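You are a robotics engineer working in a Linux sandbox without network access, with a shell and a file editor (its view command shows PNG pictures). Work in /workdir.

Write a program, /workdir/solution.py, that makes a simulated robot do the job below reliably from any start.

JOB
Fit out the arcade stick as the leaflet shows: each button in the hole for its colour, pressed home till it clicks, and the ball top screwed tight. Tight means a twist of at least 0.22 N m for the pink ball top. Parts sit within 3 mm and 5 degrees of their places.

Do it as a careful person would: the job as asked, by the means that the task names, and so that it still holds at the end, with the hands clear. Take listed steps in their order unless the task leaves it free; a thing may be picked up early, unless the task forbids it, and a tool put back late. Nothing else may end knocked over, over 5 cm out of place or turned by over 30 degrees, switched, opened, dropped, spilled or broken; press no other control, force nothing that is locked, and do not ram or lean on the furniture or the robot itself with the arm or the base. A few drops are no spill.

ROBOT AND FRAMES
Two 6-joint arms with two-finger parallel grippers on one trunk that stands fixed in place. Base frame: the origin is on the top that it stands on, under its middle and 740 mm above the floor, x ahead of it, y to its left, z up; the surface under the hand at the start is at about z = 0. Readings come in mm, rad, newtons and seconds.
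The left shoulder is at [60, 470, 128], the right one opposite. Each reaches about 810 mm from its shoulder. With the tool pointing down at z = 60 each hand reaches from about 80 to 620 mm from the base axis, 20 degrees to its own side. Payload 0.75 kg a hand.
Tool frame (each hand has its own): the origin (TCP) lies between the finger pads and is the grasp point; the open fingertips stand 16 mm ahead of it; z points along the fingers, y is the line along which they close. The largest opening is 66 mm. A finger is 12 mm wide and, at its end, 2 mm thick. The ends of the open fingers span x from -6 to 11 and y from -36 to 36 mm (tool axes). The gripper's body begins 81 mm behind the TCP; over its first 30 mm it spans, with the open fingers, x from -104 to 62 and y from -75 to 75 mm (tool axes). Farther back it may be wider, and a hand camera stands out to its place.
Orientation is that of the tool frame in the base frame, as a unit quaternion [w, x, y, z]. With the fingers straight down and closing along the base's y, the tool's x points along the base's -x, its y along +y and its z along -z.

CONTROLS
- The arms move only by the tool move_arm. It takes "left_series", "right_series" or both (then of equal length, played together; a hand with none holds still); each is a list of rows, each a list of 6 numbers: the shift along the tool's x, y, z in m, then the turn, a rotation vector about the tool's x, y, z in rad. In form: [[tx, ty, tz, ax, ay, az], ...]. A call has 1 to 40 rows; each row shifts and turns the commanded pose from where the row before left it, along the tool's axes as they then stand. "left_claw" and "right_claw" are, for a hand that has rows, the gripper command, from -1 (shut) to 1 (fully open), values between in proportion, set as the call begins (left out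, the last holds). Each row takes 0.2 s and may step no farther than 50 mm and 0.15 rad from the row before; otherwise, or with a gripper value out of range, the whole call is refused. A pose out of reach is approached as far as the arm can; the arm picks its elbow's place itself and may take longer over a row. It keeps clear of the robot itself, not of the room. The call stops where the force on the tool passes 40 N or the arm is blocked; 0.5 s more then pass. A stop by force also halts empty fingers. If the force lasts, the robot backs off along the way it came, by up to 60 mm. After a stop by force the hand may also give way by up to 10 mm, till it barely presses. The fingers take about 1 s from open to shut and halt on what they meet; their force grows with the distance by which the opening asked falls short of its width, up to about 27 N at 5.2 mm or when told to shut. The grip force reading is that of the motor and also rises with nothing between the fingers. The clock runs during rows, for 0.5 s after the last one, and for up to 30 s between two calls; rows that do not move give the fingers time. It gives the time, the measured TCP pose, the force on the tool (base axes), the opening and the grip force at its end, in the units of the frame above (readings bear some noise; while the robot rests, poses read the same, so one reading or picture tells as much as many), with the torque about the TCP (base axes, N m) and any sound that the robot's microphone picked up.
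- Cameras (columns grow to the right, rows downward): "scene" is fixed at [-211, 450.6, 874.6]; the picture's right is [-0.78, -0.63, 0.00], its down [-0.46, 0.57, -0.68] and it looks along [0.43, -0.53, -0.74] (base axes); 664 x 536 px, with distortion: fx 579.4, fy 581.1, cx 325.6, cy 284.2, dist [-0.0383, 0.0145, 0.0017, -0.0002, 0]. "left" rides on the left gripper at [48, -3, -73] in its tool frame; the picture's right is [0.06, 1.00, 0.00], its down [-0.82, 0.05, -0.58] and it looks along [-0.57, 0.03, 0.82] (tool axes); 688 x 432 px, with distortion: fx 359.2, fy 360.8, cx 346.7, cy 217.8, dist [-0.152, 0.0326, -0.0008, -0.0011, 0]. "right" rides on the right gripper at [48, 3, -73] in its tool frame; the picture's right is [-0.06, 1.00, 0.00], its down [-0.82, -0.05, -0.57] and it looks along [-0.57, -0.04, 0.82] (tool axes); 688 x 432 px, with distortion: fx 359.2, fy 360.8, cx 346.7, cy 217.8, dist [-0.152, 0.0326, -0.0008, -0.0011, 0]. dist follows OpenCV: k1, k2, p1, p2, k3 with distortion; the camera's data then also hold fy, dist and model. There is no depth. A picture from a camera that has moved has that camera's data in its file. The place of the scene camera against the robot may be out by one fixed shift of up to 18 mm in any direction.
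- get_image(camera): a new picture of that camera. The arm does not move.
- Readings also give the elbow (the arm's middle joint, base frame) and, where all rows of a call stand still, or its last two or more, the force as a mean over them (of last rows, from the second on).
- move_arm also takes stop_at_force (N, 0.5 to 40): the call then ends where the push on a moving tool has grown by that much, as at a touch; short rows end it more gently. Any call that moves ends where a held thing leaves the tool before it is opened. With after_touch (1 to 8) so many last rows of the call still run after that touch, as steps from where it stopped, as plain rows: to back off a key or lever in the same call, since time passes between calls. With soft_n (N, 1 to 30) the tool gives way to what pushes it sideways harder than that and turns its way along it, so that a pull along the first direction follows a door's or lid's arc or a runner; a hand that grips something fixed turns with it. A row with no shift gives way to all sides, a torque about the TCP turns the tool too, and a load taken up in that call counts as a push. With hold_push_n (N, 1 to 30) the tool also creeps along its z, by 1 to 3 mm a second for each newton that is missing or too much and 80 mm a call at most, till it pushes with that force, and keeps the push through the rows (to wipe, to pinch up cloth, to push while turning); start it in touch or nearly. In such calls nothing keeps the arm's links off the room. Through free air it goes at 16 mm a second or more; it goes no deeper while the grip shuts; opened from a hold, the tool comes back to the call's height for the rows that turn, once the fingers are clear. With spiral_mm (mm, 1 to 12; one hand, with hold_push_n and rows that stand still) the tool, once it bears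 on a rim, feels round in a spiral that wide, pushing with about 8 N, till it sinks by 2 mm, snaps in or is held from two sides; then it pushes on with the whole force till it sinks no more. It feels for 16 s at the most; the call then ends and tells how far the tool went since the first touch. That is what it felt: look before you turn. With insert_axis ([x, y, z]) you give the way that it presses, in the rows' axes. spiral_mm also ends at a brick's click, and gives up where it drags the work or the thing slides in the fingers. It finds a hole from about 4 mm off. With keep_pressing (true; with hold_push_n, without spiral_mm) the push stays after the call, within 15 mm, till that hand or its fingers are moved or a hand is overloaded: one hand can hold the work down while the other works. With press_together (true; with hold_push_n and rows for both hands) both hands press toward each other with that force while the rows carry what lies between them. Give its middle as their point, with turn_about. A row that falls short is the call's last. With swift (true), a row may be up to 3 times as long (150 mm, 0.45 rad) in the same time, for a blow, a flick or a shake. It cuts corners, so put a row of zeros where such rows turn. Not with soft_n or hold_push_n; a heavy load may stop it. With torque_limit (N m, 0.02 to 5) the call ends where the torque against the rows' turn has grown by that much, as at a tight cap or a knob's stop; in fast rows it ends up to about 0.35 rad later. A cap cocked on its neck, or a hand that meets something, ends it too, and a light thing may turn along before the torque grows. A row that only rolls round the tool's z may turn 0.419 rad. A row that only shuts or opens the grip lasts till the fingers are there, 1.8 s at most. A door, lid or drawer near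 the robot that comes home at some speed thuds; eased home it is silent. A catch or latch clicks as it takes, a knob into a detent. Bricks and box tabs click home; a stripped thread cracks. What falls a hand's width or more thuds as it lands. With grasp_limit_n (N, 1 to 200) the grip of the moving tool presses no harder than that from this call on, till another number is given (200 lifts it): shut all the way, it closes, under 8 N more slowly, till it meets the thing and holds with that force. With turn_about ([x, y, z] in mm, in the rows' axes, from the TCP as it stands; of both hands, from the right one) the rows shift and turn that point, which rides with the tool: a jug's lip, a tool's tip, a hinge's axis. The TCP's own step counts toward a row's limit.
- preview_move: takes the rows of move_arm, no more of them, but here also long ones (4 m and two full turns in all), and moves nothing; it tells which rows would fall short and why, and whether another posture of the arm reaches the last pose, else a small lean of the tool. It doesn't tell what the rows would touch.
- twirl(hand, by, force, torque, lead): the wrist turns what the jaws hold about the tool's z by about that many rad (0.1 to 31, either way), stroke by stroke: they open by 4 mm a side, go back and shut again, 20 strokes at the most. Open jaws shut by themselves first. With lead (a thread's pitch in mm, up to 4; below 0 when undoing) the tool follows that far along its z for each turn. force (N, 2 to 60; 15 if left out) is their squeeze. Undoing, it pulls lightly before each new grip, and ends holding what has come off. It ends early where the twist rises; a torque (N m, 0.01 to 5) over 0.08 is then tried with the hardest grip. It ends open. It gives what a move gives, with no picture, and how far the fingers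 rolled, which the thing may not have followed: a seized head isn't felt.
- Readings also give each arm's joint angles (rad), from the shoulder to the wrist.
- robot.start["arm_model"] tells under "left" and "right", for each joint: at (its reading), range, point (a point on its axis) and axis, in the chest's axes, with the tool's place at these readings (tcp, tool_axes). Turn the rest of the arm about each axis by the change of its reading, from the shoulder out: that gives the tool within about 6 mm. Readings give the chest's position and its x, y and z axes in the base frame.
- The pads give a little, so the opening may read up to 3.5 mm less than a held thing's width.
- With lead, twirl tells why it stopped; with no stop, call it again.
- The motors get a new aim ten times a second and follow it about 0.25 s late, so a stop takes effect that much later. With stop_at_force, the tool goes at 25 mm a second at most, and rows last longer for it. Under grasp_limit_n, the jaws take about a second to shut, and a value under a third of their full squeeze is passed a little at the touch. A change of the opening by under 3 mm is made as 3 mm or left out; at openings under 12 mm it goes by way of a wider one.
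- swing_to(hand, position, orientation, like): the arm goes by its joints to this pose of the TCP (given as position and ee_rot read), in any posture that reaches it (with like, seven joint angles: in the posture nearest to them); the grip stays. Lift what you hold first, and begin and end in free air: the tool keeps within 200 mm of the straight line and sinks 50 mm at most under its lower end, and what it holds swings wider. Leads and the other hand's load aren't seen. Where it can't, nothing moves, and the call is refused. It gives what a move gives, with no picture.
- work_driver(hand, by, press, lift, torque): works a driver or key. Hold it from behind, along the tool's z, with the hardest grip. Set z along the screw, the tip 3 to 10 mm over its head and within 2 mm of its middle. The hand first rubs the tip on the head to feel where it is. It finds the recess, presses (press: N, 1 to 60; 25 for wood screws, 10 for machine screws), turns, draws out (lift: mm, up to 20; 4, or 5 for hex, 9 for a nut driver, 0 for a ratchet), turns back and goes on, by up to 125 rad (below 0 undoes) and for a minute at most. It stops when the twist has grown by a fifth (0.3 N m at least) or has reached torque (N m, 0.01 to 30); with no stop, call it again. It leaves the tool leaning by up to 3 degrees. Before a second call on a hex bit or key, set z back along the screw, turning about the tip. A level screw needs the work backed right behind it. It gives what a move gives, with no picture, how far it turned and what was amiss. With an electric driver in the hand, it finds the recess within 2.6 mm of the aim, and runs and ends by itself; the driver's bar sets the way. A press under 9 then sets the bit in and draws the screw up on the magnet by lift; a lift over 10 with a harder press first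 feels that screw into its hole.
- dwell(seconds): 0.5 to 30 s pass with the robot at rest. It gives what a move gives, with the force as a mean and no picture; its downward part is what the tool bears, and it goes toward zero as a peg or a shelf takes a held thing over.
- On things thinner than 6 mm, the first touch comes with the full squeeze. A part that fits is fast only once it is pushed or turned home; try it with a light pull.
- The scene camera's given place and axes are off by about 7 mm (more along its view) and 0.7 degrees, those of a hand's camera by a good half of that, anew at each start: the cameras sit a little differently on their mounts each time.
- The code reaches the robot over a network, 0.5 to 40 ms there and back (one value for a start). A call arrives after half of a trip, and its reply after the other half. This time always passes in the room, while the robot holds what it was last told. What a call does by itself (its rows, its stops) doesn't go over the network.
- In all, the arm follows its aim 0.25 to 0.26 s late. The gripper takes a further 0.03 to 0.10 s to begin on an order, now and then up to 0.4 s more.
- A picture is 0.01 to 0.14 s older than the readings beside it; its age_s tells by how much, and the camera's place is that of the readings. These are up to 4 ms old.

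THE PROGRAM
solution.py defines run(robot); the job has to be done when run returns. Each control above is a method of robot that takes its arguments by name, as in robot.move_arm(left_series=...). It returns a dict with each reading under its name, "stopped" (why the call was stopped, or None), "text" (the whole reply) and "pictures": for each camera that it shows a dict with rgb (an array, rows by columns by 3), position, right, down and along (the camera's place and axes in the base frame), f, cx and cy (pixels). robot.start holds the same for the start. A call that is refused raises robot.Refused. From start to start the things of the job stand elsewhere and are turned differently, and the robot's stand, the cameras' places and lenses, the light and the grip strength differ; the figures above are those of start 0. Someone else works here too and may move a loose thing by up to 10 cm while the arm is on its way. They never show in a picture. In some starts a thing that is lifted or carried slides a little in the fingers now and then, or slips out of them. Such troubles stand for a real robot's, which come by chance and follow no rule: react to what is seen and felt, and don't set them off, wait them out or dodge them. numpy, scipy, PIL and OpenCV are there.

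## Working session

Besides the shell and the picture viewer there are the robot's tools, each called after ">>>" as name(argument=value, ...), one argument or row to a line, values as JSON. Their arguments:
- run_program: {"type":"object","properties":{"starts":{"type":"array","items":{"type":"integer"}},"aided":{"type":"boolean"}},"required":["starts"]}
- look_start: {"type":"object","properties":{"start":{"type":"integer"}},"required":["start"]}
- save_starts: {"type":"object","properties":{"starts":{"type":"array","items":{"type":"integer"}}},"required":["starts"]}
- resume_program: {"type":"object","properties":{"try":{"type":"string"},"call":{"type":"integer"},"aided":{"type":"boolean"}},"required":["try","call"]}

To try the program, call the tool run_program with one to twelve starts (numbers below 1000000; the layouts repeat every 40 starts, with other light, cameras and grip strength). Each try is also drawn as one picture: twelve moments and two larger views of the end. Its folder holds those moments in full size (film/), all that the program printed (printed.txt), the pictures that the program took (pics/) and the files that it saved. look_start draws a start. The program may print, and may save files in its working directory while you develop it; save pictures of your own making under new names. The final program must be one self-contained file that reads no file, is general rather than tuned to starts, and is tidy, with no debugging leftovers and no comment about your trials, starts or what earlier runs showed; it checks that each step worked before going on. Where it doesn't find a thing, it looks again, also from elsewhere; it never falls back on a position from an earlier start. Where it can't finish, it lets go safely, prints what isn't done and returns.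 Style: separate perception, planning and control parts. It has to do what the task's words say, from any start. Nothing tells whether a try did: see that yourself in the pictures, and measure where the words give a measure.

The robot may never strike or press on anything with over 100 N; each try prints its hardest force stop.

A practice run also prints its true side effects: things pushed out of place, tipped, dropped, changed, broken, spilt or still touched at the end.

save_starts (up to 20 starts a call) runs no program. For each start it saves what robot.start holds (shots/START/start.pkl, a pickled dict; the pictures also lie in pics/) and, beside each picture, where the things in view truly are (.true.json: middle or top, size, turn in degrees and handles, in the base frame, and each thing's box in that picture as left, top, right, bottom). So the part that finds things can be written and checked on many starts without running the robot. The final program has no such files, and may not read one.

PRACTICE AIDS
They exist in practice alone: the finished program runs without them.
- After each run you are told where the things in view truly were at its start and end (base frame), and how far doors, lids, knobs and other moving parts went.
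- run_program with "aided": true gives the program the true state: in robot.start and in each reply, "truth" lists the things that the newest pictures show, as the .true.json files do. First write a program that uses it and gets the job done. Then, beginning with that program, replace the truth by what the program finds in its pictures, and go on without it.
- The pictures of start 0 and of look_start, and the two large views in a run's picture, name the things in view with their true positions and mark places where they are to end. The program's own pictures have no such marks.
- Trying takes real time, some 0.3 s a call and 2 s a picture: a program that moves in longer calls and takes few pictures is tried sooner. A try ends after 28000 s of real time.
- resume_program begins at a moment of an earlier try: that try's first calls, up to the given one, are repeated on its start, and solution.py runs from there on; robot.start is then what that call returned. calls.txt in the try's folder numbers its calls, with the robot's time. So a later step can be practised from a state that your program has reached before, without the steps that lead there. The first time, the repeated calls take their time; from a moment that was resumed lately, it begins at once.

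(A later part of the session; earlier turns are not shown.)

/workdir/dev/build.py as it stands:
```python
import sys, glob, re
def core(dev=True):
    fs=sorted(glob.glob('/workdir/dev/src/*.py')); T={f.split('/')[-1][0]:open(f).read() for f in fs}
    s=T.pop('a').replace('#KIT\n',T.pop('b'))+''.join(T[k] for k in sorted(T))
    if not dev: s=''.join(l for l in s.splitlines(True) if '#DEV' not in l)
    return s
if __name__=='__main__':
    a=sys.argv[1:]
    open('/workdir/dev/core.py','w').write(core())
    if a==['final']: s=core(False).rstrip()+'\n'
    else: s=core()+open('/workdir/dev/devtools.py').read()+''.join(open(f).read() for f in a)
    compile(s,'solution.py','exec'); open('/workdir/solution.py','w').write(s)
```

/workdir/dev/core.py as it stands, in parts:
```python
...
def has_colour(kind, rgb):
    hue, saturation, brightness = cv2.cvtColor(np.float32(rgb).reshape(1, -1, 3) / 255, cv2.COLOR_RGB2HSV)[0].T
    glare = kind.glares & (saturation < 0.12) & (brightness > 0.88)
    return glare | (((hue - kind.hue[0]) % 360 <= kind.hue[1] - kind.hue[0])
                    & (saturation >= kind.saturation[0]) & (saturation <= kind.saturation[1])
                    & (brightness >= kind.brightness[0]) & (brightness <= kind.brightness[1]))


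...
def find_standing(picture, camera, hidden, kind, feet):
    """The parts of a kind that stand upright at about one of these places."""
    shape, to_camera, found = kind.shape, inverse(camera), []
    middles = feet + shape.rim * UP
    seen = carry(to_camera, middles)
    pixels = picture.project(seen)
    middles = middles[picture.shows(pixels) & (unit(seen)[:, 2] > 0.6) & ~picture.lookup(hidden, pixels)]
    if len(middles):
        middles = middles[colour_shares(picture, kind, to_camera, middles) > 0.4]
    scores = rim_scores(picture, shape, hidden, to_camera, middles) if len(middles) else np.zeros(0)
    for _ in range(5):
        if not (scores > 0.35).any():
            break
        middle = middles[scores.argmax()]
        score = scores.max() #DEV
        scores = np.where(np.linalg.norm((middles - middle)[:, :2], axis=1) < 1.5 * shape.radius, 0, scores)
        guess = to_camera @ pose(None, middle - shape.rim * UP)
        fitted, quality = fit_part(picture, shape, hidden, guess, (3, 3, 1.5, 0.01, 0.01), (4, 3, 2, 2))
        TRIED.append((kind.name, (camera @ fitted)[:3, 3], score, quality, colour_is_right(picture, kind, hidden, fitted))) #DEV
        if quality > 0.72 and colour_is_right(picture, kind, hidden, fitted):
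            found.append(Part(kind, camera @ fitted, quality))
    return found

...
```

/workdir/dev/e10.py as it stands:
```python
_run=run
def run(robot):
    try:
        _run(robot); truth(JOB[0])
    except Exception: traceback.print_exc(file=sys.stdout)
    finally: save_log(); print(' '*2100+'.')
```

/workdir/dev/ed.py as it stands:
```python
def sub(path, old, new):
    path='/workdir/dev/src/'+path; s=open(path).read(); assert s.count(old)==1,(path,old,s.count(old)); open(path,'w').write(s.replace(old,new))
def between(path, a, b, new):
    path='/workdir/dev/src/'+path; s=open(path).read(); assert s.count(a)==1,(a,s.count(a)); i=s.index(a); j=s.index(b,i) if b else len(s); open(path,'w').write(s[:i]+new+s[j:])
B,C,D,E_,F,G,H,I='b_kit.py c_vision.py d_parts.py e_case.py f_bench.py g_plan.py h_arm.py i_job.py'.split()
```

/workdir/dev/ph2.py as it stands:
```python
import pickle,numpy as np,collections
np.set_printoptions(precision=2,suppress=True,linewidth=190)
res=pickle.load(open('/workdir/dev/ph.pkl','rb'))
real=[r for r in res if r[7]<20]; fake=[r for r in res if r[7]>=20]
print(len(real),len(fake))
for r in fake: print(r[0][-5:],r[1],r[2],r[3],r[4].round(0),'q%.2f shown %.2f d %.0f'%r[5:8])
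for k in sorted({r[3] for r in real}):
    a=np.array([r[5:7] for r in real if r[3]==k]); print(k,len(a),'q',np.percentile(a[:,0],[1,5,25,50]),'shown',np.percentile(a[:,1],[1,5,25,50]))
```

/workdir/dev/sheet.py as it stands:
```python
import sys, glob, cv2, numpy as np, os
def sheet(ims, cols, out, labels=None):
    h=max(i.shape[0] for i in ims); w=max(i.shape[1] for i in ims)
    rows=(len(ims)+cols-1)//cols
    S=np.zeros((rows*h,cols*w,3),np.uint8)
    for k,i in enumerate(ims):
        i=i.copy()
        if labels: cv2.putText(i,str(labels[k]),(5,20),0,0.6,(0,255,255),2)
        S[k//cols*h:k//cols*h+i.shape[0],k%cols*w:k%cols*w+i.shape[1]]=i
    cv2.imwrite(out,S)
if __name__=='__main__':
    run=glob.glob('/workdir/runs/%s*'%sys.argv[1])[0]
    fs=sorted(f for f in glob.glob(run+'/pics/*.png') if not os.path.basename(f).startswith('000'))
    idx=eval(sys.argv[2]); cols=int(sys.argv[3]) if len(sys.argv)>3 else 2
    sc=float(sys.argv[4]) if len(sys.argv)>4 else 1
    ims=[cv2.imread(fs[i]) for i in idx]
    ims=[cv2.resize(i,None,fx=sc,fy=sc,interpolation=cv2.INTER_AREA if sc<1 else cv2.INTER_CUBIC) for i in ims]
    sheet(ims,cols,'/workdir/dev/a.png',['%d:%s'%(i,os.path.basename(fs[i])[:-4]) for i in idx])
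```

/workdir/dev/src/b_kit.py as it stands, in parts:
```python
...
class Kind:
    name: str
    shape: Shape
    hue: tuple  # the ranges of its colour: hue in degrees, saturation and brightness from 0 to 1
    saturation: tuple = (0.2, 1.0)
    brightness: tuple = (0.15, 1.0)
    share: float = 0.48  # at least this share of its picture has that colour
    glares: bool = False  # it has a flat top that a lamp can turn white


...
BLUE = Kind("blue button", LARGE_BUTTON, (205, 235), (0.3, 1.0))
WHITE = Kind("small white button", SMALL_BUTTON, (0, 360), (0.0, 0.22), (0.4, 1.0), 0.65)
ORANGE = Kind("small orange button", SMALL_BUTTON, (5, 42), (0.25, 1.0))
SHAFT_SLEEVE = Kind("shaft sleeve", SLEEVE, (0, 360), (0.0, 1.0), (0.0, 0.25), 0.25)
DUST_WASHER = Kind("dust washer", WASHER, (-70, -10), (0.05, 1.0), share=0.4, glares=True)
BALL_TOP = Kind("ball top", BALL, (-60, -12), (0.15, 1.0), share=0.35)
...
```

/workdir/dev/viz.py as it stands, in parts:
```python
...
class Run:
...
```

View /workdir/dev/a.png

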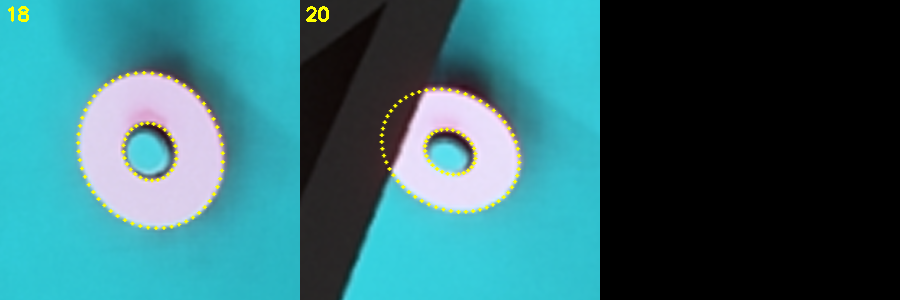

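```bash
cd /workdir/dev; python3 - <<'E'
from ed import *
sub(B,'WASHER, (-70, -10), (0.05, 1.0)','WASHER, (-100, -10), (0.05, 1.0)')
sub(D,"(saturation < 0.12) & (brightness > 0.88)","(saturation < 0.17) & (brightness > 0.8)")
sub(B,"    glares: bool = False ","    outline: float = 0.72  # at least this share of its outline shows\n    glares: bool = False ")
sub(B,"(0.0, 0.22), (0.4, 1.0), 0.65)","(0.0, 0.22), (0.4, 1.0), share=0.65, outline=0.62)")
sub(B,"(0.0, 1.0), (0.0, 0.25), 0.25)","(0.0, 1.0), (0.0, 0.25), share=0.25)")
sub(D,"if quality > 0.72 and","if quality > kind.outline and")
E
python3 lint.py; python3 build.py e10.py; cd ..; time OMP_NUM_THREADS=1 python3 dev/ph.py 029 028; python3 dev/ph2.py
```

```text
1959 lines; long: []
unused ['run']
unknown set()
1424 10
rt140 300 130 dust washer [327. 215.  16.] q0.74 shown 1.00 d 54
rt141 1072 260 green button [356. -36.  53.] q0.91 shown 1.00 d 116
rt141 1074 260 green button [354. -37.  52.] q0.89 shown 1.00 d 116
rt141 1079 260 green button [357. -33.  54.] q0.96 shown 1.00 d 119
rt141 1081 260 green button [355. -37.  53.] q0.89 shown 1.00 d 115
rt142 305 130 shaft sleeve [295. 322.   3.] q0.81 shown 1.00 d 168
rt143 10 260 shaft sleeve [ 200. -378.    3.] q0.79 shown 1.00 d 573
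rt143 352 130 shaft sleeve [323. 269.   1.] q0.88 shown 0.64 d 82
art34 10 260 shaft sleeve [ 196. -279.    4.] q0.84 shown 1.00 d 190
art39 85 260 small white button [ 344. -273.    4.] q0.65 shown 0.69 d 258
ball top 121 q [0.83 0.94 1.   1.  ] shown [0.48 0.53 0.92 1.  ]
blue button 222 q [0.87 0.88 0.92 0.94] shown [0.5  0.57 0.87 1.  ]
dust washer 123 q [0.92 0.93 0.98 1.  ] shown [0.42 0.5  0.82 1.  ]
green button 281 q [0.76 0.83 0.88 0.91] shown [0.5  0.57 1.   1.  ]
red button 206 q [0.81 0.88 0.92 0.94] shown [0.48 0.62 1.   1.  ]
shaft sleeve 97 q [0.76 0.8  0.93 0.98] shown [0.53 0.77 1.   1.  ]
small orange button 68 q [0.87 0.89 0.93 0.95] shown [0.45 0.62 1.   1.  ]
small white button 120 q [0.75 0.78 0.86 0.88] shown [0.72 0.86 1.   1.  ]
yellow button 186 q [0.8  0.86 0.89 0.93] shown [0.45 0.6  1.   1.  ]
real	3m26.387s
user	6m39.453s
sys	0m4.922s
```

```bash
cd /workdir/dev; python3 - <<'E'
from ed import *
sub(B,'share=0.4, glares=True)','share=0.4, outline=0.8, glares=True)')
E
python3 lint.py; python3 build.py e10.py
```

```text
1959 lines; long: []
unused ['run']
unknown set()
```

>>> run_program(
  starts=[140,141,147,152,153,154,155,156,157,158],
)

```text
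start 140: the program ran to its end; ended at 773 s after 427 calls; force stops 0; side effects: none; picture: runs/031_start140/film.png
truly, at the start (base frame, mm): arcade stick case middle [265.0, -133.0, 44.0], turned -172.0 degrees; shaft sleeve middle [328.0, 86.0, 17.0], turned -91.0 degrees; dust washer middle [329.0, 161.0, 17.0], turned -91.0 degrees; red arcade button middle [292.0, -472.0, 18.0], turned -88.0 degrees; yellow arcade button middle [214.0, -399.0, 18.0], turned -88.0 degrees; green arcade button middle [367.0, -469.0, 18.0], turned -88.0 degrees; blue arcade button middle [219.0, -549.0, 18.0], turned -88.0 degrees; yellow arcade button middle [294.0, -547.0, 18.0], turned -88.0 degrees; blue arcade button middle [364.0, -394.0, 18.0], turned -88.0 degrees; red arcade button middle [217.0, -474.0, 18.0], turned -88.0 degrees; green arcade button middle [289.0, -397.0, 18.0], turned -88.0 degrees; small white button middle [229.0, 162.0, 18.0], turned -91.0 degrees; small orange button middle [228.0, 87.0, 18.0], turned -91.0 degrees; small white button middle [230.0, 237.0, 18.0], turned -91.0 degrees; pink ball top middle [330.0, 236.0, 20.0], turned -91.0 degrees; white button tray middle [307.0, -476.0, 6.0], turned -88.0 degrees
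truly, at the end (base frame, mm): arcade stick case middle [265.0, -134.0, 44.0], turned -172.0 degrees; shaft sleeve middle [348.0, -115.0, 66.0], turned -110.0 degrees; dust washer middle [348.0, -115.0, 55.0], turned -107.0 degrees; red arcade button middle [276.0, -129.0, 48.0], turned -29.0 degrees; yellow arcade button middle [241.0, -146.0, 48.0], turned -53.0 degrees; green arcade button middle [205.0, -151.0, 48.0], turned -22.0 degrees; blue arcade button middle [167.0, -149.0, 48.0], turned 14.0 degrees; yellow arcade button middle [271.0, -89.0, 48.0], turned -11.0 degrees; blue arcade button middle [236.0, -107.0, 48.0], turned -38.0 degrees; red arcade button middle [199.0, -112.0, 48.0], turned -17.0 degrees; green arcade button middle [162.0, -110.0, 48.0], turned -27.0 degrees; small white button middle [249.0, -203.0, 48.0], turned -137.0 degrees; small orange button middle [212.0, -208.0, 48.0], turned -109.0 degrees; small white button middle [175.0, -213.0, 48.0], turned -126.0 degrees; pink ball top middle [348.0, -115.0, 95.0], turned -164.0 degrees; white button tray middle [307.0, -476.0, 6.0], turned -88.0 degrees
 now the measured one
[408 751s] stroke to -0.94 32.9 -0.24
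[410 753s] centred [-0.37 -0.31 -0.32] lean 0.0
[412 754s] fitted ball top q 0.97 colour 1.00 (array([0.18, 0.07, 0.12]), np.float64(0.0))
[413 756s] centred [0.82 0.71 0.64] lean 0.0
[421 762s] tighten [0.05 0.23 0.27 0.31 0.35 0.33 0.4  0.42] [ 0.09 -0.19  0.2 ] 32.9 26.8
Done: all buttons have clicked home and the ball top is tight.
                                                                                                                                                                                                                                                                                                                                                                                                                                                                                                                                                                                                                                                                                                                                                                                                                                                                                                                                                                                                                                                                                                                                                                                                                                                                                                                                                                                                                                                                                                                                                                                                                                                                                                                                                                                                                                                                                                                                                                                                                                                                                                                                              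                                      .

start 141: the program ran to its end; ended at 783 s after 445 calls; force stops 0; side effects: none; picture: runs/031_start141/film.png
truly, at the start (base frame, mm): arcade stick case middle [293.0, -67.0, 44.0], turned -166.0 degrees; shaft sleeve middle [333.0, 166.0, 17.0], turned -88.0 degrees; dust washer middle [330.0, 241.0, 17.0], turned -88.0 degrees; red arcade button middle [300.0, -355.0, 18.0], turned -90.0 degrees; yellow arcade button middle [225.0, -280.0, 18.0], turned -90.0 degrees; green arcade button middle [375.0, -355.0, 18.0], turned -90.0 degrees; blue arcade button middle [225.0, -430.0, 18.0], turned -90.0 degrees; yellow arcade button middle [300.0, -430.0, 18.0], turned -90.0 degrees; blue arcade button middle [375.0, -280.0, 18.0], turned -90.0 degrees; red arcade button middle [225.0, -355.0, 18.0], turned -90.0 degrees; green arcade button middle [300.0, -280.0, 18.0], turned -90.0 degrees; small white button middle [231.0, 237.0, 18.0], turned -88.0 degrees; small orange button middle [233.0, 162.0, 18.0], turned -88.0 degrees; small white button middle [228.0, 312.0, 18.0], turned -88.0 degrees; pink ball top middle [328.0, 316.0, 20.0], turned -88.0 degrees; white button tray middle [315.0, -360.0, 6.0], turned -90.0 degrees
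truly, at the end (base frame, mm): arcade stick case middle [293.0, -68.0, 44.0], turned -167.0 degrees; shaft sleeve middle [374.0, -41.0, 66.0], turned -110.0 degrees; dust washer middle [373.0, -40.0, 55.0], turned -107.0 degrees; red arcade button middle [226.0, -52.0, 48.0], turned -46.0 degrees; yellow arcade button middle [295.0, -22.0, 48.0], turned -83.0 degrees; green arcade button middle [235.0, -91.0, 48.0], turned -44.0 degrees; blue arcade button middle [262.0, -43.0, 48.0], turned -38.0 degrees; yellow arcade button middle [271.0, -82.0, 48.0], turned -41.0 degrees; blue arcade button middle [197.0, -92.0, 48.0], turned -52.0 degrees; red arcade button middle [304.0, -61.0, 48.0], turned -64.0 degrees; green arcade button middle [188.0, -53.0, 48.0], turned -52.0 degrees; small white button middle [212.0, -154.0, 48.0], turned -86.0 degrees; small orange button middle [248.0, -146.0, 48.0], turned -86.0 degrees; small white button middle [284.0, -138.0, 48.0], turned -111.0 degrees; pink ball top middle [374.0, -41.0, 95.0], turned -159.0 degrees; white button tray middle [315.0, -360.0, 6.0], turned -90.0 degrees
w the measured one
[423 754s] stroke to -0.84 33.3 -0.13
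[425 756s] centred [-0.43 -0.26  0.83] lean 0.0
[427 757s] fitted ball top q 0.93 colour 1.00 (array([0.06, 0.05, 0.43]), np.float64(0.0))
[431 764s] centred [-0.04 -0.27 -0.02] lean 0.0
[439 770s] tighten [0.05 0.19 0.18 0.29 0.29 0.32 0.37 0.36] [-0.12  0.05  0.08] 33.3 26.2
Done: all buttons have clicked home and the ball top is tight.
                                                                                                                                                                                                                                                                                                                                                                                                                                                                                                                                                                                                                                                                                                                                                                                                                                                                                                                                                                                                                                                                                                                                                                                                                                                                                                                                                                                                                                                                                                                                                                                                                                                                                                                                                                                                                                                                                                                                                                                                                                                                                                                                           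                                         .

start 147: the program ran to its end; ended at 736 s after 419 calls; force stops 0; side effects: none; picture: runs/031_start147/film.png
truly, at the start (base frame, mm): arcade stick case middle [253.0, -97.0, 44.0], turned -2.0 degrees; shaft sleeve middle [296.0, 109.0, 17.0], turned -97.0 degrees; dust washer middle [305.0, 183.0, 17.0], turned -97.0 degrees; red arcade button middle [295.0, -422.0, 18.0], turned 59.0 degrees; yellow arcade button middle [225.0, -330.0, 18.0], turned -90.0 degrees; green arcade button middle [375.0, -405.0, 18.0], turned -90.0 degrees; blue arcade button middle [225.0, -480.0, 18.0], turned -90.0 degrees; yellow arcade button middle [300.0, -480.0, 18.0], turned -90.0 degrees; blue arcade button middle [375.0, -330.0, 18.0], turned -90.0 degrees; red arcade button middle [225.0, -405.0, 18.0], turned -90.0 degrees; green arcade button middle [300.0, -330.0, 18.0], turned -90.0 degrees; small white button middle [206.0, 196.0, 18.0], turned -97.0 degrees; small orange button middle [196.0, 122.0, 18.0], turned -97.0 degrees; small white button middle [216.0, 271.0, 18.0], turned -97.0 degrees; pink ball top middle [315.0, 258.0, 20.0], turned -97.0 degrees; white button tray middle [315.0, -410.0, 6.0], turned -90.0 degrees
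truly, at the end (base frame, mm): arcade stick case middle [252.0, -98.0, 44.0], turned -2.0 degrees; shaft sleeve middle [167.0, -103.0, 66.0], turned -127.0 degrees; dust washer middle [167.0, -103.0, 55.0], turned -127.0 degrees; red arcade button middle [313.0, -131.0, 48.0], turned 100.0 degrees; yellow arcade button middle [277.0, -89.0, 48.0], turned -64.0 degrees; green arcade button middle [314.0, -91.0, 48.0], turned -46.0 degrees; blue arcade button middle [351.0, -99.0, 48.0], turned -34.0 degrees; yellow arcade button middle [239.0, -141.0, 48.0], turned -16.0 degrees; blue arcade button middle [276.0, -129.0, 48.0], turned -58.0 degrees; red arcade button middle [240.0, -101.0, 48.0], turned -42.0 degrees; green arcade button middle [350.0, -139.0, 48.0], turned -74.0 degrees; small white button middle [279.0, -33.0, 48.0], turned -100.0 degrees; small orange button middle [316.0, -34.0, 48.0], turned -81.0 degrees; small white button middle [353.0, -35.0, 48.0], turned -86.0 degrees; pink ball top middle [167.0, -103.0, 95.0], turned 179.0 degrees; white button tray middle [315.0, -410.0, 6.0], turned -90.0 degrees
now the measured one
[401 714s] stroke to -0.66 33.0 -0.26
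[403 715s] centred [-0.07 -0.13  0.6 ] lean 0.0
[405 717s] fitted ball top q 0.98 colour 1.00 (array([-0.17,  0.37,  0.14]), np.float64(0.0))
[406 718s] centred [-0.37  1.19  1.85] lean 0.0
[413 724s] tighten [0.05 0.25 0.3  0.26 0.31 0.39 0.4 ] [ 0.14 -0.11  0.05] 33.0 33.3
Done: all buttons have clicked home and the ball top is tight.
                                                                                                                                                                                                                                                                                                                                                                                                                                                                                                                                                                                                                                                                                                                                                                                                                                                                                                                                                                                                                                                                                                                                                                                                                                                                                                                                                                                                                                                                                                                                                                                                                                                                                                                                                                                                                                                                                                                                                                                                                                                                                                                                             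                                       .

start 152: the program ran to its end; ended at 738 s after 419 calls; force stops 0; side effects: none; picture: runs/031_start152/film.png
truly, at the start (base frame, mm): arcade stick case middle [243.0, -161.0, 44.0], turned -96.0 degrees; shaft sleeve middle [355.0, 65.0, 17.0], turned -90.0 degrees; dust washer middle [355.0, 140.0, 17.0], turned -90.0 degrees; red arcade button middle [284.0, -463.0, 18.0], turned 98.0 degrees; yellow arcade button middle [215.0, -384.0, 18.0], turned -88.0 degrees; green arcade button middle [367.0, -453.0, 18.0], turned -88.0 degrees; blue arcade button middle [220.0, -534.0, 18.0], turned -88.0 degrees; yellow arcade button middle [295.0, -531.0, 18.0], turned -88.0 degrees; blue arcade button middle [365.0, -379.0, 18.0], turned -88.0 degrees; red arcade button middle [217.0, -459.0, 18.0], turned -88.0 degrees; green arcade button middle [290.0, -381.0, 18.0], turned -88.0 degrees; small white button middle [255.0, 140.0, 18.0], turned -90.0 degrees; small orange button middle [255.0, 65.0, 18.0], turned -90.0 degrees; small white button middle [255.0, 215.0, 18.0], turned -90.0 degrees; pink ball top middle [355.0, 215.0, 20.0], turned -90.0 degrees; purple t-shirt middle [592.0, 338.0, 44.0], its own corners (two of the hem, then the upper outer ends) [[498.0, 330.0, 3.0], [602.0, 356.0, 2.0], [511.0, 209.0, 12.0], [523.0, 397.0, 1.0]], the middle of its top edge [702.0, 306.0, 5.0], 12% lying open
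truly, at the end (base frame, mm): arcade stick case middle [241.0, -161.0, 44.0], turned -95.0 degrees; shaft sleeve middle [241.0, -76.0, 66.0], turned -110.0 degrees; dust washer middle [241.0, -76.0, 55.0], turned -112.0 degrees; red arcade button middle [239.0, -149.0, 48.0], turned 160.0 degrees; yellow arcade button middle [199.0, -145.0, 48.0], turned -50.0 degrees; green arcade button middle [195.0, -257.0, 48.0], turned -35.0 degrees; blue arcade button middle [235.0, -260.0, 48.0], turned -17.0 degrees; yellow arcade button middle [248.0, -187.0, 48.0], turned -22.0 degrees; blue arcade button middle [208.0, -183.0, 48.0], turned -39.0 degrees; red arcade button middle [205.0, -220.0, 48.0], turned -34.0 degrees; green arcade button middle [245.0, -224.0, 48.0], turned -58.0 degrees; small white button middle [305.0, -192.0, 48.0], turned -130.0 degrees; small orange button middle [302.0, -229.0, 48.0], turned -111.0 degrees; small white button middle [298.0, -266.0, 48.0], turned -154.0 degrees; pink ball top middle [241.0, -76.0, 95.0], turned 173.0 degrees; white button tray middle [307.0, -461.0, 6.0], turned -88.0 degrees
easured one
[396 711s] stroke to -0.83 32.9 -0.12
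[398 712s] centred [1.13 0.3  2.76] lean 0.0
[400 714s] fitted ball top q 1.00 colour 1.00 (array([ 0.17,  0.3 , -0.23]), np.float64(0.0))
[403 719s] centred [0.15 0.27 2.08] lean 0.0
[413 726s] tighten [0.05 0.2  0.21 0.21 0.29 0.29 0.32 0.32 0.37 0.38] [-0.38  0.12  0.03] 32.9 30.7
Done: all buttons have clicked home and the ball top is tight.
                                                                                                                                                                                                                                                                                                                                                                                                                                                                                                                                                                                                                                                                                                                                                                                                                                                                                                                                                                                                                                                                                                                                                                                                                                                                                                                                                                                                                                                                                                                                                                                                                                                                                                                                                                                                                                                                                                                                                                                                                                                                                                                                    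                                                .

start 153: the program ran to its end; ended at 747 s after 426 calls; force stops 0; side effects: none; picture: runs/031_start153/film.png
truly, at the start (base frame, mm): arcade stick case middle [315.0, -70.0, 44.0], turned -89.0 degrees; shaft sleeve middle [338.0, 164.0, 17.0], turned -88.0 degrees; dust washer middle [336.0, 239.0, 17.0], turned -88.0 degrees; red arcade button middle [294.0, -366.0, 18.0], turned -89.0 degrees; yellow arcade button middle [217.0, -293.0, 18.0], turned -89.0 degrees; green arcade button middle [369.0, -364.0, 18.0], turned -89.0 degrees; blue arcade button middle [221.0, -443.0, 18.0], turned -89.0 degrees; yellow arcade button middle [296.0, -441.0, 18.0], turned -89.0 degrees; blue arcade button middle [367.0, -289.0, 18.0], turned -89.0 degrees; red arcade button middle [219.0, -368.0, 18.0], turned -89.0 degrees; green arcade button middle [292.0, -291.0, 18.0], turned -89.0 degrees; small orange button middle [238.0, 160.0, 18.0], turned -88.0 degrees; small white button middle [233.0, 310.0, 18.0], turned -88.0 degrees; pink ball top middle [333.0, 314.0, 20.0], turned -88.0 degrees; purple t-shirt middle [592.0, 438.0, 44.0], its own corners (two of the hem, then the upper outer ends) [[498.0, 430.0, 3.0], [602.0, 456.0, 2.0], [511.0, 309.0, 12.0], [523.0, 497.0, 1.0]], the middle of its top edge [702.0, 406.0, 5.0], 12% lying open; white button tray middle [309.0, -370.0, 6.0], turned -89.0 degrees
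truly, at the end (base frame, mm): arcade stick case middle [315.0, -70.0, 44.0], turned -89.0 degrees; shaft sleeve middle [305.0, 15.0, 66.0], turned -75.0 degrees; dust washer middle [305.0, 15.0, 55.0], turned -112.0 degrees; yellow arcade button middle [325.0, -95.0, 48.0], turned -45.0 degrees; green arcade button middle [280.0, -170.0, 48.0], turned -51.0 degrees; blue arcade button middle [320.0, -169.0, 48.0], turned -51.0 degrees; blue arcade button middle [285.0, -96.0, 48.0], turned -64.0 degrees; red arcade button middle [286.0, -133.0, 48.0], turned -67.0 degrees; green arcade button middle [326.0, -132.0, 48.0], turned -75.0 degrees; small white button middle [383.0, -167.0, 48.0], turned -125.0 degrees; small orange button middle [383.0, -130.0, 48.0], turned -123.0 degrees; small white button middle [382.0, -93.0, 48.0], turned -141.0 degrees; pink ball top middle [305.0, 15.0, 95.0], turned -170.0 degrees; white button tray middle [309.0, -370.0, 6.0], turned -89.0 degrees; teal lever tray middle [293.0, 240.0, 11.0], turned -88.0 degrees; purple t-shirt middle [592.0, 438.0, 44.0], its own corners (two of the hem, then the upper outer ends) [[498.0, 430.0, 3.0], [602.0, 456.0, 2.0], [511.0, 309.0, 12.0], [523.0, 497.0, 1.0]], the middle of its top edge [702.0, 406.0, 5.0], 12% lying open
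easured one
[403 721s] stroke to -0.82 33.1 -0.2
[405 722s] centred [ 0.93 -1.23  5.32] lean 0.0
[407 724s] fitted ball top q 0.94 colour 1.00 (array([-0.1 ,  0.24,  0.39]), np.float64(0.0))
[411 731s] centred [-0.18  0.05  2.57] lean 0.0
[420 738s] tighten [0.05 0.28 0.26 0.3  0.31 0.27 0.33 0.37 0.41] [-0.42 -0.44  0.12] 32.9 25.9
Done: all buttons have clicked home and the ball top is tight.
                                                                                                                                                                                                                                                                                                                                                                                                                                                                                                                                                                                                                                                                                                                                                                                                                                                                                                                                                                                                                                                                                                                                                                                                                                                                                                                                                                                                                                                                                                                                                                                                                                                                                                                                                                                                                                                                                                                                                                                                                                                                                  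                                                                                                  .

start 154: the program ran to its end; ended at 779 s after 445 calls; force stops 0; side effects: none; picture: runs/031_start154/film.png
truly, at the start (base frame, mm): arcade stick case middle [302.0, -59.0, 44.0], turned 85.0 degrees; shaft sleeve middle [303.0, 177.0, 17.0], turned -98.0 degrees; dust washer middle [314.0, 251.0, 17.0], turned -98.0 degrees; red arcade button middle [317.0, -341.0, 18.0], turned 87.0 degrees; yellow arcade button middle [225.0, -278.0, 18.0], turned -90.0 degrees; green arcade button middle [375.0, -353.0, 18.0], turned -90.0 degrees; blue arcade button middle [224.0, -428.0, 18.0], turned -90.0 degrees; yellow arcade button middle [299.0, -428.0, 18.0], turned -90.0 degrees; blue arcade button middle [375.0, -278.0, 18.0], turned -90.0 degrees; red arcade button middle [225.0, -353.0, 18.0], turned -90.0 degrees; green arcade button middle [300.0, -278.0, 18.0], turned -90.0 degrees; small white button middle [215.0, 265.0, 18.0], turned -98.0 degrees; small orange button middle [204.0, 191.0, 18.0], turned -98.0 degrees; small white button middle [226.0, 339.0, 18.0], turned -98.0 degrees; pink ball top middle [325.0, 325.0, 20.0], turned -98.0 degrees; white button tray middle [315.0, -358.0, 6.0], turned -90.0 degrees
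truly, at the end (base frame, mm): arcade stick case middle [302.0, -59.0, 44.0], turned 85.0 degrees; shaft sleeve middle [303.0, -145.0, 66.0], turned -154.0 degrees; dust washer middle [303.0, -145.0, 55.0], turned -149.0 degrees; red arcade button middle [305.0, -72.0, 48.0], turned 115.0 degrees; yellow arcade button middle [296.0, -34.0, 48.0], turned -82.0 degrees; blue arcade button middle [335.0, -37.0, 48.0], turned -47.0 degrees; yellow arcade button middle [345.0, -75.0, 48.0], turned -47.0 degrees; red arcade button middle [339.0, 0.0, 48.0], turned -64.0 degrees; green arcade button middle [299.0, 3.0, 48.0], turned -64.0 degrees; small orange button middle [242.0, 8.0, 48.0], turned -101.0 degrees; small white button middle [239.0, -28.0, 48.0], turned -130.0 degrees; pink ball top middle [302.0, -145.0, 95.0], turned 158.0 degrees; white button tray middle [315.0, -358.0, 6.0], turned -90.0 degrees; teal lever tray middle [272.0, 261.0, 11.0], turned -98.0 degrees; purple t-shirt middle [592.0, 438.0, 44.0], its own corners (two of the hem, then the upper outer ends) [[498.0, 430.0, 3.0], [602.0, 456.0, 2.0], [511.0, 309.0, 12.0], [523.0, 497.0, 1.0]], the middle of its top edge [702.0, 406.0, 5.0], 12% lying open
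easured one
[424 755s] stroke to -0.98 33.3 -0.09
[426 756s] centred [0.15 0.54 0.38] lean 0.0
[428 758s] fitted ball top q 0.98 colour 1.00 (array([-0.14,  0.12, -0.22]), np.float64(0.0))
[429 759s] centred [1.   1.03 0.96] lean 0.0
[439 767s] tighten [0.05 0.21 0.18 0.21 0.26 0.27 0.31 0.31 0.36 0.41] [-0.11 -0.4   0.25] 33.3 25.4
Done: all buttons have clicked home and the ball top is tight.
                                                                                                                                                                                                                                                                                                                                                                                                                                                                                                                                                                                                                                                                                                                                                                                                                                                                                                                                                                                                                                                                                                                                                                                                                                                                                                                                                                                                                                                                                                                                                                                                                                                                                                                                                                                                                                                                                                                                                                                                                                                                                  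                                                                                                  .

start 155: the program ran to its end; ended at 668 s after 389 calls; force stops 0; side effects: none; picture: runs/031_start155/film.png
truly, at the start (base frame, mm): arcade stick case middle [271.0, -55.0, 44.0], turned -21.0 degrees; shaft sleeve middle [312.0, 182.0, 17.0], turned -88.0 degrees; dust washer middle [310.0, 257.0, 17.0], turned -88.0 degrees; red arcade button middle [300.0, -355.0, 18.0], turned -90.0 degrees; yellow arcade button middle [225.0, -280.0, 18.0], turned -90.0 degrees; green arcade button middle [375.0, -355.0, 18.0], turned -90.0 degrees; blue arcade button middle [225.0, -430.0, 18.0], turned -90.0 degrees; yellow arcade button middle [300.0, -430.0, 18.0], turned -90.0 degrees; blue arcade button middle [375.0, -280.0, 18.0], turned -90.0 degrees; red arcade button middle [225.0, -355.0, 18.0], turned -90.0 degrees; green arcade button middle [300.0, -280.0, 18.0], turned -90.0 degrees; small white button middle [210.0, 254.0, 18.0], turned -88.0 degrees; small orange button middle [212.0, 179.0, 18.0], turned -88.0 degrees; small white button middle [207.0, 329.0, 18.0], turned -88.0 degrees; pink ball top middle [307.0, 332.0, 20.0], turned -88.0 degrees; purple t-shirt middle [592.0, 438.0, 44.0], its own corners (two of the hem, then the upper outer ends) [[498.0, 430.0, 3.0], [602.0, 456.0, 2.0], [511.0, 309.0, 12.0], [523.0, 497.0, 1.0]], the middle of its top edge [702.0, 406.0, 5.0], 12% lying open
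truly, at the end (base frame, mm): arcade stick case middle [271.0, -53.0, 44.0], turned -21.0 degrees; shaft sleeve middle [189.0, -30.0, 66.0], turned -95.0 degrees; dust washer middle [189.0, -30.0, 55.0], turned -125.0 degrees; red arcade button middle [258.0, -53.0, 48.0], turned -54.0 degrees; yellow arcade button middle [244.0, -90.0, 48.0], turned -78.0 degrees; green arcade button middle [350.0, -124.0, 48.0], turned -59.0 degrees; blue arcade button middle [364.0, -87.0, 48.0], turned -50.0 degrees; yellow arcade button middle [298.0, -54.0, 48.0], turned -41.0 degrees; blue arcade button middle [283.0, -91.0, 48.0], turned -65.0 degrees; red arcade button middle [318.0, -105.0, 48.0], turned -70.0 degrees; green arcade button middle [332.0, -67.0, 48.0], turned -73.0 degrees; small white button middle [387.0, -27.0, 48.0], turned -92.0 degrees; small orange button middle [353.0, -14.0, 48.0], turned -87.0 degrees; small white button middle [318.0, -1.0, 48.0], turned -101.0 degrees; pink ball top middle [189.0, -30.0, 95.0], turned 164.0 degrees; white button tray middle [315.0, -360.0, 6.0], turned -90.0 degrees
d one
[368 647s] stroke to -0.58 33.2 -0.17
[370 649s] centred [ 0.04 -0.46  1.1 ] lean 0.0
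[372 650s] fitted ball top q 0.91 colour 1.00 (array([-0.07,  0.16, -0.42]), np.float64(0.0))
[373 652s] centred [-0.88 -0.99  1.82] lean 0.0
[383 659s] tighten [0.05 0.22 0.24 0.23 0.3  0.31 0.35 0.32 0.36 0.36] [-0.11  0.27  0.24] 33.2 25.3
Done: all buttons have clicked home and the ball top is tight.
                                                                                                                                                                                                                                                                                                                                                                                                                                                                                                                                                                                                                                                                                                                                                                                                                                                                                                                                                                                                                                                                                                                                                                                                                                                                                                                                                                                                                                                                                                                                                                                                                                                                                                                                                                                                                                                                                                                                                                                                                                                                                                                                                                              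      .

start 156: the program ran to its end; ended at 822 s after 463 calls; force stops 0; side effects: none; picture: runs/031_start156/film.png
truly, at the start (base frame, mm): arcade stick case middle [288.0, -124.0, 44.0], turned -16.0 degrees; shaft sleeve middle [334.0, 121.0, 17.0], turned -83.0 degrees; dust washer middle [326.0, 195.0, 17.0], turned -83.0 degrees; red arcade button middle [310.0, -387.0, 18.0], turned -32.0 degrees; yellow arcade button middle [225.0, -330.0, 18.0], turned -90.0 degrees; green arcade button middle [375.0, -405.0, 18.0], turned -90.0 degrees; blue arcade button middle [225.0, -480.0, 18.0], turned -90.0 degrees; yellow arcade button middle [300.0, -480.0, 18.0], turned -90.0 degrees; blue arcade button middle [375.0, -330.0, 18.0], turned -90.0 degrees; red arcade button middle [225.0, -405.0, 18.0], turned -90.0 degrees; green arcade button middle [300.0, -330.0, 18.0], turned -90.0 degrees; small white button middle [226.0, 184.0, 18.0], turned -83.0 degrees; small orange button middle [235.0, 109.0, 18.0], turned -83.0 degrees; small white button middle [217.0, 258.0, 18.0], turned -83.0 degrees; pink ball top middle [317.0, 270.0, 20.0], turned -83.0 degrees; purple t-shirt middle [592.0, 388.0, 44.0], its own corners (two of the hem, then the upper outer ends) [[498.0, 380.0, 3.0], [602.0, 406.0, 2.0], [511.0, 259.0, 12.0], [523.0, 447.0, 1.0]], the middle of its top edge [702.0, 356.0, 5.0], 12% lying open
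truly, at the end (base frame, mm): arcade stick case middle [288.0, -125.0, 44.0], turned -15.0 degrees; shaft sleeve middle [203.0, -110.0, 66.0], turned -125.0 degrees; dust washer middle [203.0, -110.0, 55.0], turned -79.0 degrees; red arcade button middle [275.0, -126.0, 48.0], turned 3.0 degrees; yellow arcade button middle [314.0, -123.0, 48.0], turned -46.0 degrees; green arcade button middle [373.0, -188.0, 48.0], turned -58.0 degrees; blue arcade button middle [384.0, -149.0, 48.0], turned -40.0 degrees; yellow arcade button middle [264.0, -164.0, 48.0], turned -29.0 degrees; blue arcade button middle [303.0, -162.0, 48.0], turned -62.0 degrees; red arcade button middle [339.0, -171.0, 48.0], turned -64.0 degrees; green arcade button middle [350.0, -133.0, 48.0], turned -74.0 degrees; small white button middle [329.0, -68.0, 48.0], turned -87.0 degrees; small orange button middle [365.0, -78.0, 48.0], turned -116.0 degrees; small white button middle [401.0, -88.0, 48.0], turned -119.0 degrees; pink ball top middle [204.0, -110.0, 95.0], turned -154.0 degrees; white button tray middle [315.0, -410.0, 6.0], turned -90.0 degrees
o -1.11 33.4 -0.14
[437 792s] centred [-0.09  0.3   1.91] lean 0.0
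[439 793s] fitted ball top q 0.95 colour 1.00 (array([ 0.02,  0.3 , -0.04]), np.float64(0.0))
[442 798s] centred [-0.26  0.82  1.36] lean 0.0
[457 810s] tighten [0.05 0.2  0.24 0.26 0.28 0.22 0.21 0.21 0.28 0.25 0.29 0.31 0.32 0.27 0.31] [ 0.5  -0.15  0.05] 33.2 21.8
Done: all buttons have clicked home and the ball top is tight.
                                                                                                                                                                                                                                                                                                                                                                                                                                                                                                                                                                                                                                                                                                                                                                                                                                                                                                                                                                                                                                                                                                                                                                                                                                                                                                                                                                                                                                                                                                                                                                                                                                                                                                                                                                                                                                                                                                                                                                                                                                                                                                                                                     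                               .

start 157: the program ran to its end; ended at 2246 s after 2171 calls; force stops 0; side effects: none; picture: runs/031_start157/film.png
truly, at the start (base frame, mm): arcade stick case middle [273.0, -52.0, 44.0], turned -1.0 degrees; shaft sleeve middle [331.0, 168.0, 17.0], turned -79.0 degrees; dust washer middle [316.0, 241.0, 17.0], turned -79.0 degrees; red arcade button middle [309.0, -368.0, 18.0], turned 15.0 degrees; yellow arcade button middle [219.0, -306.0, 18.0], turned -89.0 degrees; green arcade button middle [370.0, -378.0, 18.0], turned -89.0 degrees; blue arcade button middle [222.0, -456.0, 18.0], turned -89.0 degrees; yellow arcade button middle [297.0, -455.0, 18.0], turned -89.0 degrees; blue arcade button middle [369.0, -303.0, 18.0], turned -89.0 degrees; red arcade button middle [220.0, -381.0, 18.0], turned -89.0 degrees; green arcade button middle [294.0, -305.0, 18.0], turned -89.0 degrees; small white button middle [218.0, 222.0, 18.0], turned -79.0 degrees; small orange button middle [233.0, 148.0, 18.0], turned -79.0 degrees; small white button middle [203.0, 295.0, 18.0], turned -79.0 degrees; pink ball top middle [301.0, 315.0, 20.0], turned -79.0 degrees; purple t-shirt middle [592.0, 438.0, 44.0], its own corners (two of the hem, then the upper outer ends) [[498.0, 430.0, 3.0], [602.0, 456.0, 2.0], [511.0, 309.0, 12.0], [523.0, 497.0, 1.0]], the middle of its top edge [702.0, 406.0, 5.0], 12% lying open
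truly, at the end (base frame, mm): arcade stick case middle [211.0, -57.0, 44.0], turned -2.0 degrees; shaft sleeve middle [126.0, -62.0, 67.0], turned -140.0 degrees; dust washer middle [127.0, -62.0, 55.0], turned -129.0 degrees; red arcade button middle [199.0, -61.0, 48.0], turned 60.0 degrees; yellow arcade button middle [197.0, -101.0, 48.0], turned -65.0 degrees; green arcade button middle [309.0, -100.0, 48.0], turned -46.0 degrees; blue arcade button middle [235.0, -89.0, 48.0], turned -31.0 degrees; yellow arcade button middle [237.0, -50.0, 48.0], turned -27.0 degrees; blue arcade button middle [310.0, -60.0, 48.0], turned -61.0 degrees; red arcade button middle [272.0, -91.0, 48.0], turned -59.0 degrees; green arcade button middle [274.0, -51.0, 48.0], turned -62.0 degrees; small white button middle [239.0, 7.0, 48.0], turned -89.0 degrees; small orange button middle [276.0, 6.0, 48.0], turned -82.0 degrees; small white button middle [313.0, 4.0, 48.0], turned -90.0 degrees; pink ball top middle [126.0, -62.0, 101.0], turned 51.0 degrees; white button tray middle [311.0, -384.0, 6.0], turned -89.0 degrees
 2.53 32.9 0.02
[2157 2224s] centred [-0.03 -0.1   0.83] lean 0.0
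[2159 2225s] fitted ball top q 1.00 colour 1.00 (array([-0.37,  0.17,  5.49]), np.float64(0.0))
[2160 2226s] centred [-0.12  0.07  1.03] lean 0.0
[2162 2228s] stroke to 2.53 32.9 0.0
[2164 2230s] centred [-0.33  0.38  1.13] lean 0.0
Trouble: the ball top does not come tight
Not done, as the ball top does not come tight: ball top.
                                                                                                                                                                                                                                                                                                                                                                                                                                                                                                                                                                                                                                                                                                                                                                                                                                                                                                                                                                                                                                                                                                                                                                                                                                                                                                                                                                                                                                                                                                                                                                                                                                                                                                                                                                                                                                                                                                                                                                                                                                                                                                                                                    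                                .

start 158: the program ran to its end; ended at 725 s after 407 calls; force stops 0; side effects: none; picture: runs/031_start158/film.png
truly, at the start (base frame, mm): arcade stick case middle [233.0, -74.0, 44.0], turned 160.0 degrees; shaft sleeve middle [303.0, 144.0, 17.0], turned -94.0 degrees; dust washer middle [308.0, 218.0, 17.0], turned -94.0 degrees; red arcade button middle [300.0, -355.0, 18.0], turned -90.0 degrees; yellow arcade button middle [225.0, -280.0, 18.0], turned -90.0 degrees; green arcade button middle [375.0, -355.0, 18.0], turned -90.0 degrees; blue arcade button middle [225.0, -430.0, 18.0], turned -90.0 degrees; yellow arcade button middle [300.0, -430.0, 18.0], turned -90.0 degrees; blue arcade button middle [375.0, -280.0, 18.0], turned -90.0 degrees; red arcade button middle [225.0, -355.0, 18.0], turned -90.0 degrees; green arcade button middle [300.0, -280.0, 18.0], turned -90.0 degrees; small white button middle [208.0, 225.0, 18.0], turned -94.0 degrees; small orange button middle [203.0, 150.0, 18.0], turned -94.0 degrees; small white button middle [213.0, 299.0, 18.0], turned -94.0 degrees; pink ball top middle [313.0, 293.0, 20.0], turned -94.0 degrees; white button tray middle [315.0, -360.0, 6.0], turned -90.0 degrees
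truly, at the end (base frame, mm): arcade stick case middle [235.0, -79.0, 44.0], turned 159.0 degrees; shaft sleeve middle [317.0, -102.0, 66.0], turned -124.0 degrees; dust washer middle [317.0, -101.0, 55.0], turned -116.0 degrees; red arcade button middle [188.0, -27.0, 48.0], turned -43.0 degrees; yellow arcade button middle [208.0, -78.0, 48.0], turned -73.0 degrees; green arcade button middle [174.0, -64.0, 48.0], turned -34.0 degrees; blue arcade button middle [223.0, -41.0, 48.0], turned -34.0 degrees; yellow arcade button middle [262.0, -42.0, 48.0], turned -36.0 degrees; blue arcade button middle [142.0, -44.0, 48.0], turned -46.0 degrees; red arcade button middle [248.0, -79.0, 48.0], turned -60.0 degrees; green arcade button middle [156.0, -7.0, 48.0], turned -48.0 degrees; small white button middle [188.0, -131.0, 48.0], turned -115.0 degrees; small orange button middle [153.0, -118.0, 48.0], turned -111.0 degrees; small white button middle [119.0, -104.0, 48.0], turned -126.0 degrees; pink ball top middle [317.0, -102.0, 95.0], turned -175.0 degrees; white button tray middle [315.0, -360.0, 6.0], turned -90.0 degrees
pose is now the measured one
[387 698s] stroke to -0.82 33.4 -0.22
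[391 703s] centred [-0.44 -0.24  1.6 ] lean 0.0
[393 705s] fitted ball top q 0.91 colour 1.00 (array([0.02, 0.09, 0.04]), np.float64(0.0))
[395 708s] centred [ 0.84 -0.43  1.1 ] lean 0.0
[401 713s] tighten [0.05 0.22 0.3  0.33 0.35 0.39] [ 0.25 -0.16 -0.17] 33.0 33.0
Done: all buttons have clicked home and the ball top is tight.
                                                                                                                                                                                                                                                                                                                                                                                                                                                                                                                                                                                                                                                                                                                                                                                                                                                                                                                                                                                                                                                                                                                                                                                                                                                                                                                                                                                                                                                                                                                                                                                                                                                                                                                                                                                                                                                                                                                                                                                                                                                                                                                                                     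                               .
```

```bash
cd /workdir; grep -n -E "Trouble|ROUTE|case \[" runs/031_start157/printed.txt | cut -c1-150 | head -30; n=$(grep -n "ROUTE ball" runs/031_start157/printed.txt | tail -1 | cut -d: -f1); sed -n "$n,$((n+24))p" runs/031_start157/printed.txt | cut -c1-170; python3 - <<'E'
import sys; sys.path.insert(0,'/workdir/dev')
from viz import *
R=Run('031_start157')
ns=[n for n in R.views if 380<n<420]; print(ns)
for n in range(395,412):
    c=R.calls[n-1]; h='left' if 'left_series' in c[1] else 'right'
    if c[0]=='move_arm': print(n,h,len(c[1][h+'_series']),np.array(c[2][h+'_joint angles']),c[2][h+'_position'])
E
```

```text
1:[2 5s] case [274.58 -48.56  -0.02] (0.5333025455474854, True, np.float64(1.008563410839518)) (351, 351)
6:[12 28s] case [276.85 -50.89  -0.02] (0.5822789669036865, True, np.float64(1.4635340286478522)) (461, 479)
11:[20 47s] ROUTE small white button 0 left 0.0 None
16:[29 66s] case [213.93 -57.32  -0.03] (0.4148627817630768, True, np.float64(419.79861576323475)) (313, 320)
26:[48 94s] ROUTE small orange button 1 left 0.0 None
37:[68 127s] ROUTE small white button 2 left 0.0 None
49:[89 163s] ROUTE red button 3 right 0.0 None
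60:[110 201s] ROUTE yellow button 4 right 0.0 None
72:[131 239s] ROUTE green button 5 right 0.0 None
83:[151 273s] ROUTE blue button 6 right 0.0 None
96:[174 311s] ROUTE yellow button 7 right 0.0 None
110:[199 354s] ROUTE blue button 8 right 0.0 None
123:[222 392s] ROUTE red button 9 right 0.0 None
134:[242 427s] ROUTE green button 10 right 0.0 None
146:[263 463s] ROUTE shaft sleeve None left 0.0 None
160:[291 518s] ROUTE dust washer None left 0.0 None
174:[321 571s] ROUTE ball top None left 0.0 None
263:Trouble: the ball top does not come tight
345:Trouble: the ball top does not come tight
427:Trouble: the ball top does not come tight
509:Trouble: the ball top does not come tight
591:Trouble: the ball top does not come tight
673:Trouble: the ball top does not come tight
755:Trouble: the ball top does not come tight
837:Trouble: the ball top does not come tight
919:Trouble: the ball top does not come tight
1001:Trouble: the ball top does not come tight
1083:Trouble: the ball top does not come tight
1165:Trouble: the ball top does not come tight
[321 571s] ROUTE ball top None left 0.0 None
[323 579s] hover ball top [299.5 318.    5.1] q1.00 moved [-0.7   0.37 -0.33]
[324 581s] down [-0.85 -0.65  0.11]
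[325 582s] gripped 33.5
[327 588s] carried in hand [ 1.47  0.07 21.98] [-0.15 -0.06] q 0.96 gap 33.5
[331 593s] line up [ 0.05 -0.01  1.7 ] tilt 0.4 in hand [ 1.88  0.13 20.85] [-0.15 -0.05] q 0.83 (273, 273)
[333 597s] sunk [-0.01 -0.09 -1.87] tilt 0.7 in hand [ 1.67  0.06 21.78] [-0.15 -0.05] q 1.00 (102, 105) [ 1.  -3.7  0.1]
[335 601s] sunk [-0.08 -0.18 -4.04] tilt 0.7 in hand [ 1.57  0.1  21.97] [-0.15 -0.05] q 0.98 (99, 104) [ 0.1 -6.5 -7.5]
[338 604s] fitted ball top q 1.00 colour 1.00 (array([-0.1 ,  0.08,  5.72]), np.float64(0.0))
[340 605s] fitted ball top q 0.98 colour 1.00 (array([-0.13,  0.07,  5.8 ]), np.float64(0.0))
[343 610s] centred [-0.26 -0.59 -2.32] lean 0.0
[345 612s] stroke to 2.49 33.5 0.08
[348 616s] centred [0.63 0.14 1.43] lean 0.0
[350 617s] fitted ball top q 1.00 colour 1.00 (array([-0.09,  0.03,  5.86]), np.float64(0.0))
[351 618s] centred [-0.39 -0.04  1.99] lean 0.0
[353 620s] stroke to 2.50 33.2 -0.01
[356 624s] centred [-0.47 -0.33  2.55] lean 0.0
[358 625s] fitted ball top q 1.00 colour 1.00 (array([-0.16,  0.04,  5.76]), np.float64(0.0))
[360 628s] centred [ 0.26  0.23 -1.83] lean 0.0
[362 630s] stroke to 2.50 33.2 -0.04
[364 632s] centred [ 0.18 -0.35 -1.48] lean 0.0
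[366 632s] fitted ball top q 1.00 colour 1.00 (array([-0.18,  0.07,  5.88]), np.float64(0.0))
[367 634s] centred [-0.34 -0.76 -1.62] lean 0.0
[369 635s] stroke to 2.49 33.2 -0.04
[371 637s] centred [ 0.16 -0.55 -1.55] lean 0.0
[387, 395, 402, 409, 416]
396 left 1 [ 1.45  0.7   0.    0.92 -0.02  1.52 -2.49] [126.3, -64.9, 102.3]
397 left 1 [ 1.45  0.7   0.    0.92 -0.02  1.52 -2.5 ] [126.4, -65.0, 102.3]
398 left 1 [ 1.45  0.7   0.    0.92 -0.02  1.52 -2.49] [126.4, -65.0, 102.3]
399 left 1 [ 1.45  0.7   0.    0.92 -0.02  1.52 -2.49] [126.8, -64.9, 102.4]
400 left 1 [ 1.45  0.7   0.    0.92 -0.02  1.52 -2.49] [126.7, -65.0, 102.5]
401 left 1 [ 1.45  0.7   0.    0.92 -0.02  1.52 -2.49] [126.9, -65.2, 102.9]
403 left 1 [ 1.45  0.7   0.    0.92 -0.02  1.52 -2.49] [126.8, -65.3, 103.1]
404 left 1 [ 1.45  0.7   0.    0.92 -0.02  1.51 -2.49] [126.9, -65.4, 103.1]
405 left 1 [ 1.45  0.7   0.    0.92 -0.02  1.51 -2.49] [126.9, -65.4, 103.1]
406 left 1 [ 1.45  0.7   0.    0.92 -0.02  1.51 -2.49] [126.9, -65.4, 103.2]
407 left 1 [ 1.45  0.7   0.    0.92 -0.02  1.52 -2.49] [126.6, -64.8, 103.2]
408 left 1 [ 1.45  0.7   0.    0.92 -0.01  1.51 -2.49] [126.2, -65.1, 103.1]
410 left 1 [ 1.45  0.7   0.    0.93 -0.01  1.51 -2.49] [126.2, -65.0, 103.1]
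411 left 1 [ 1.45  0.7   0.    0.93 -0.02  1.51 -2.49] [126.6, -65.0, 102.4]
```

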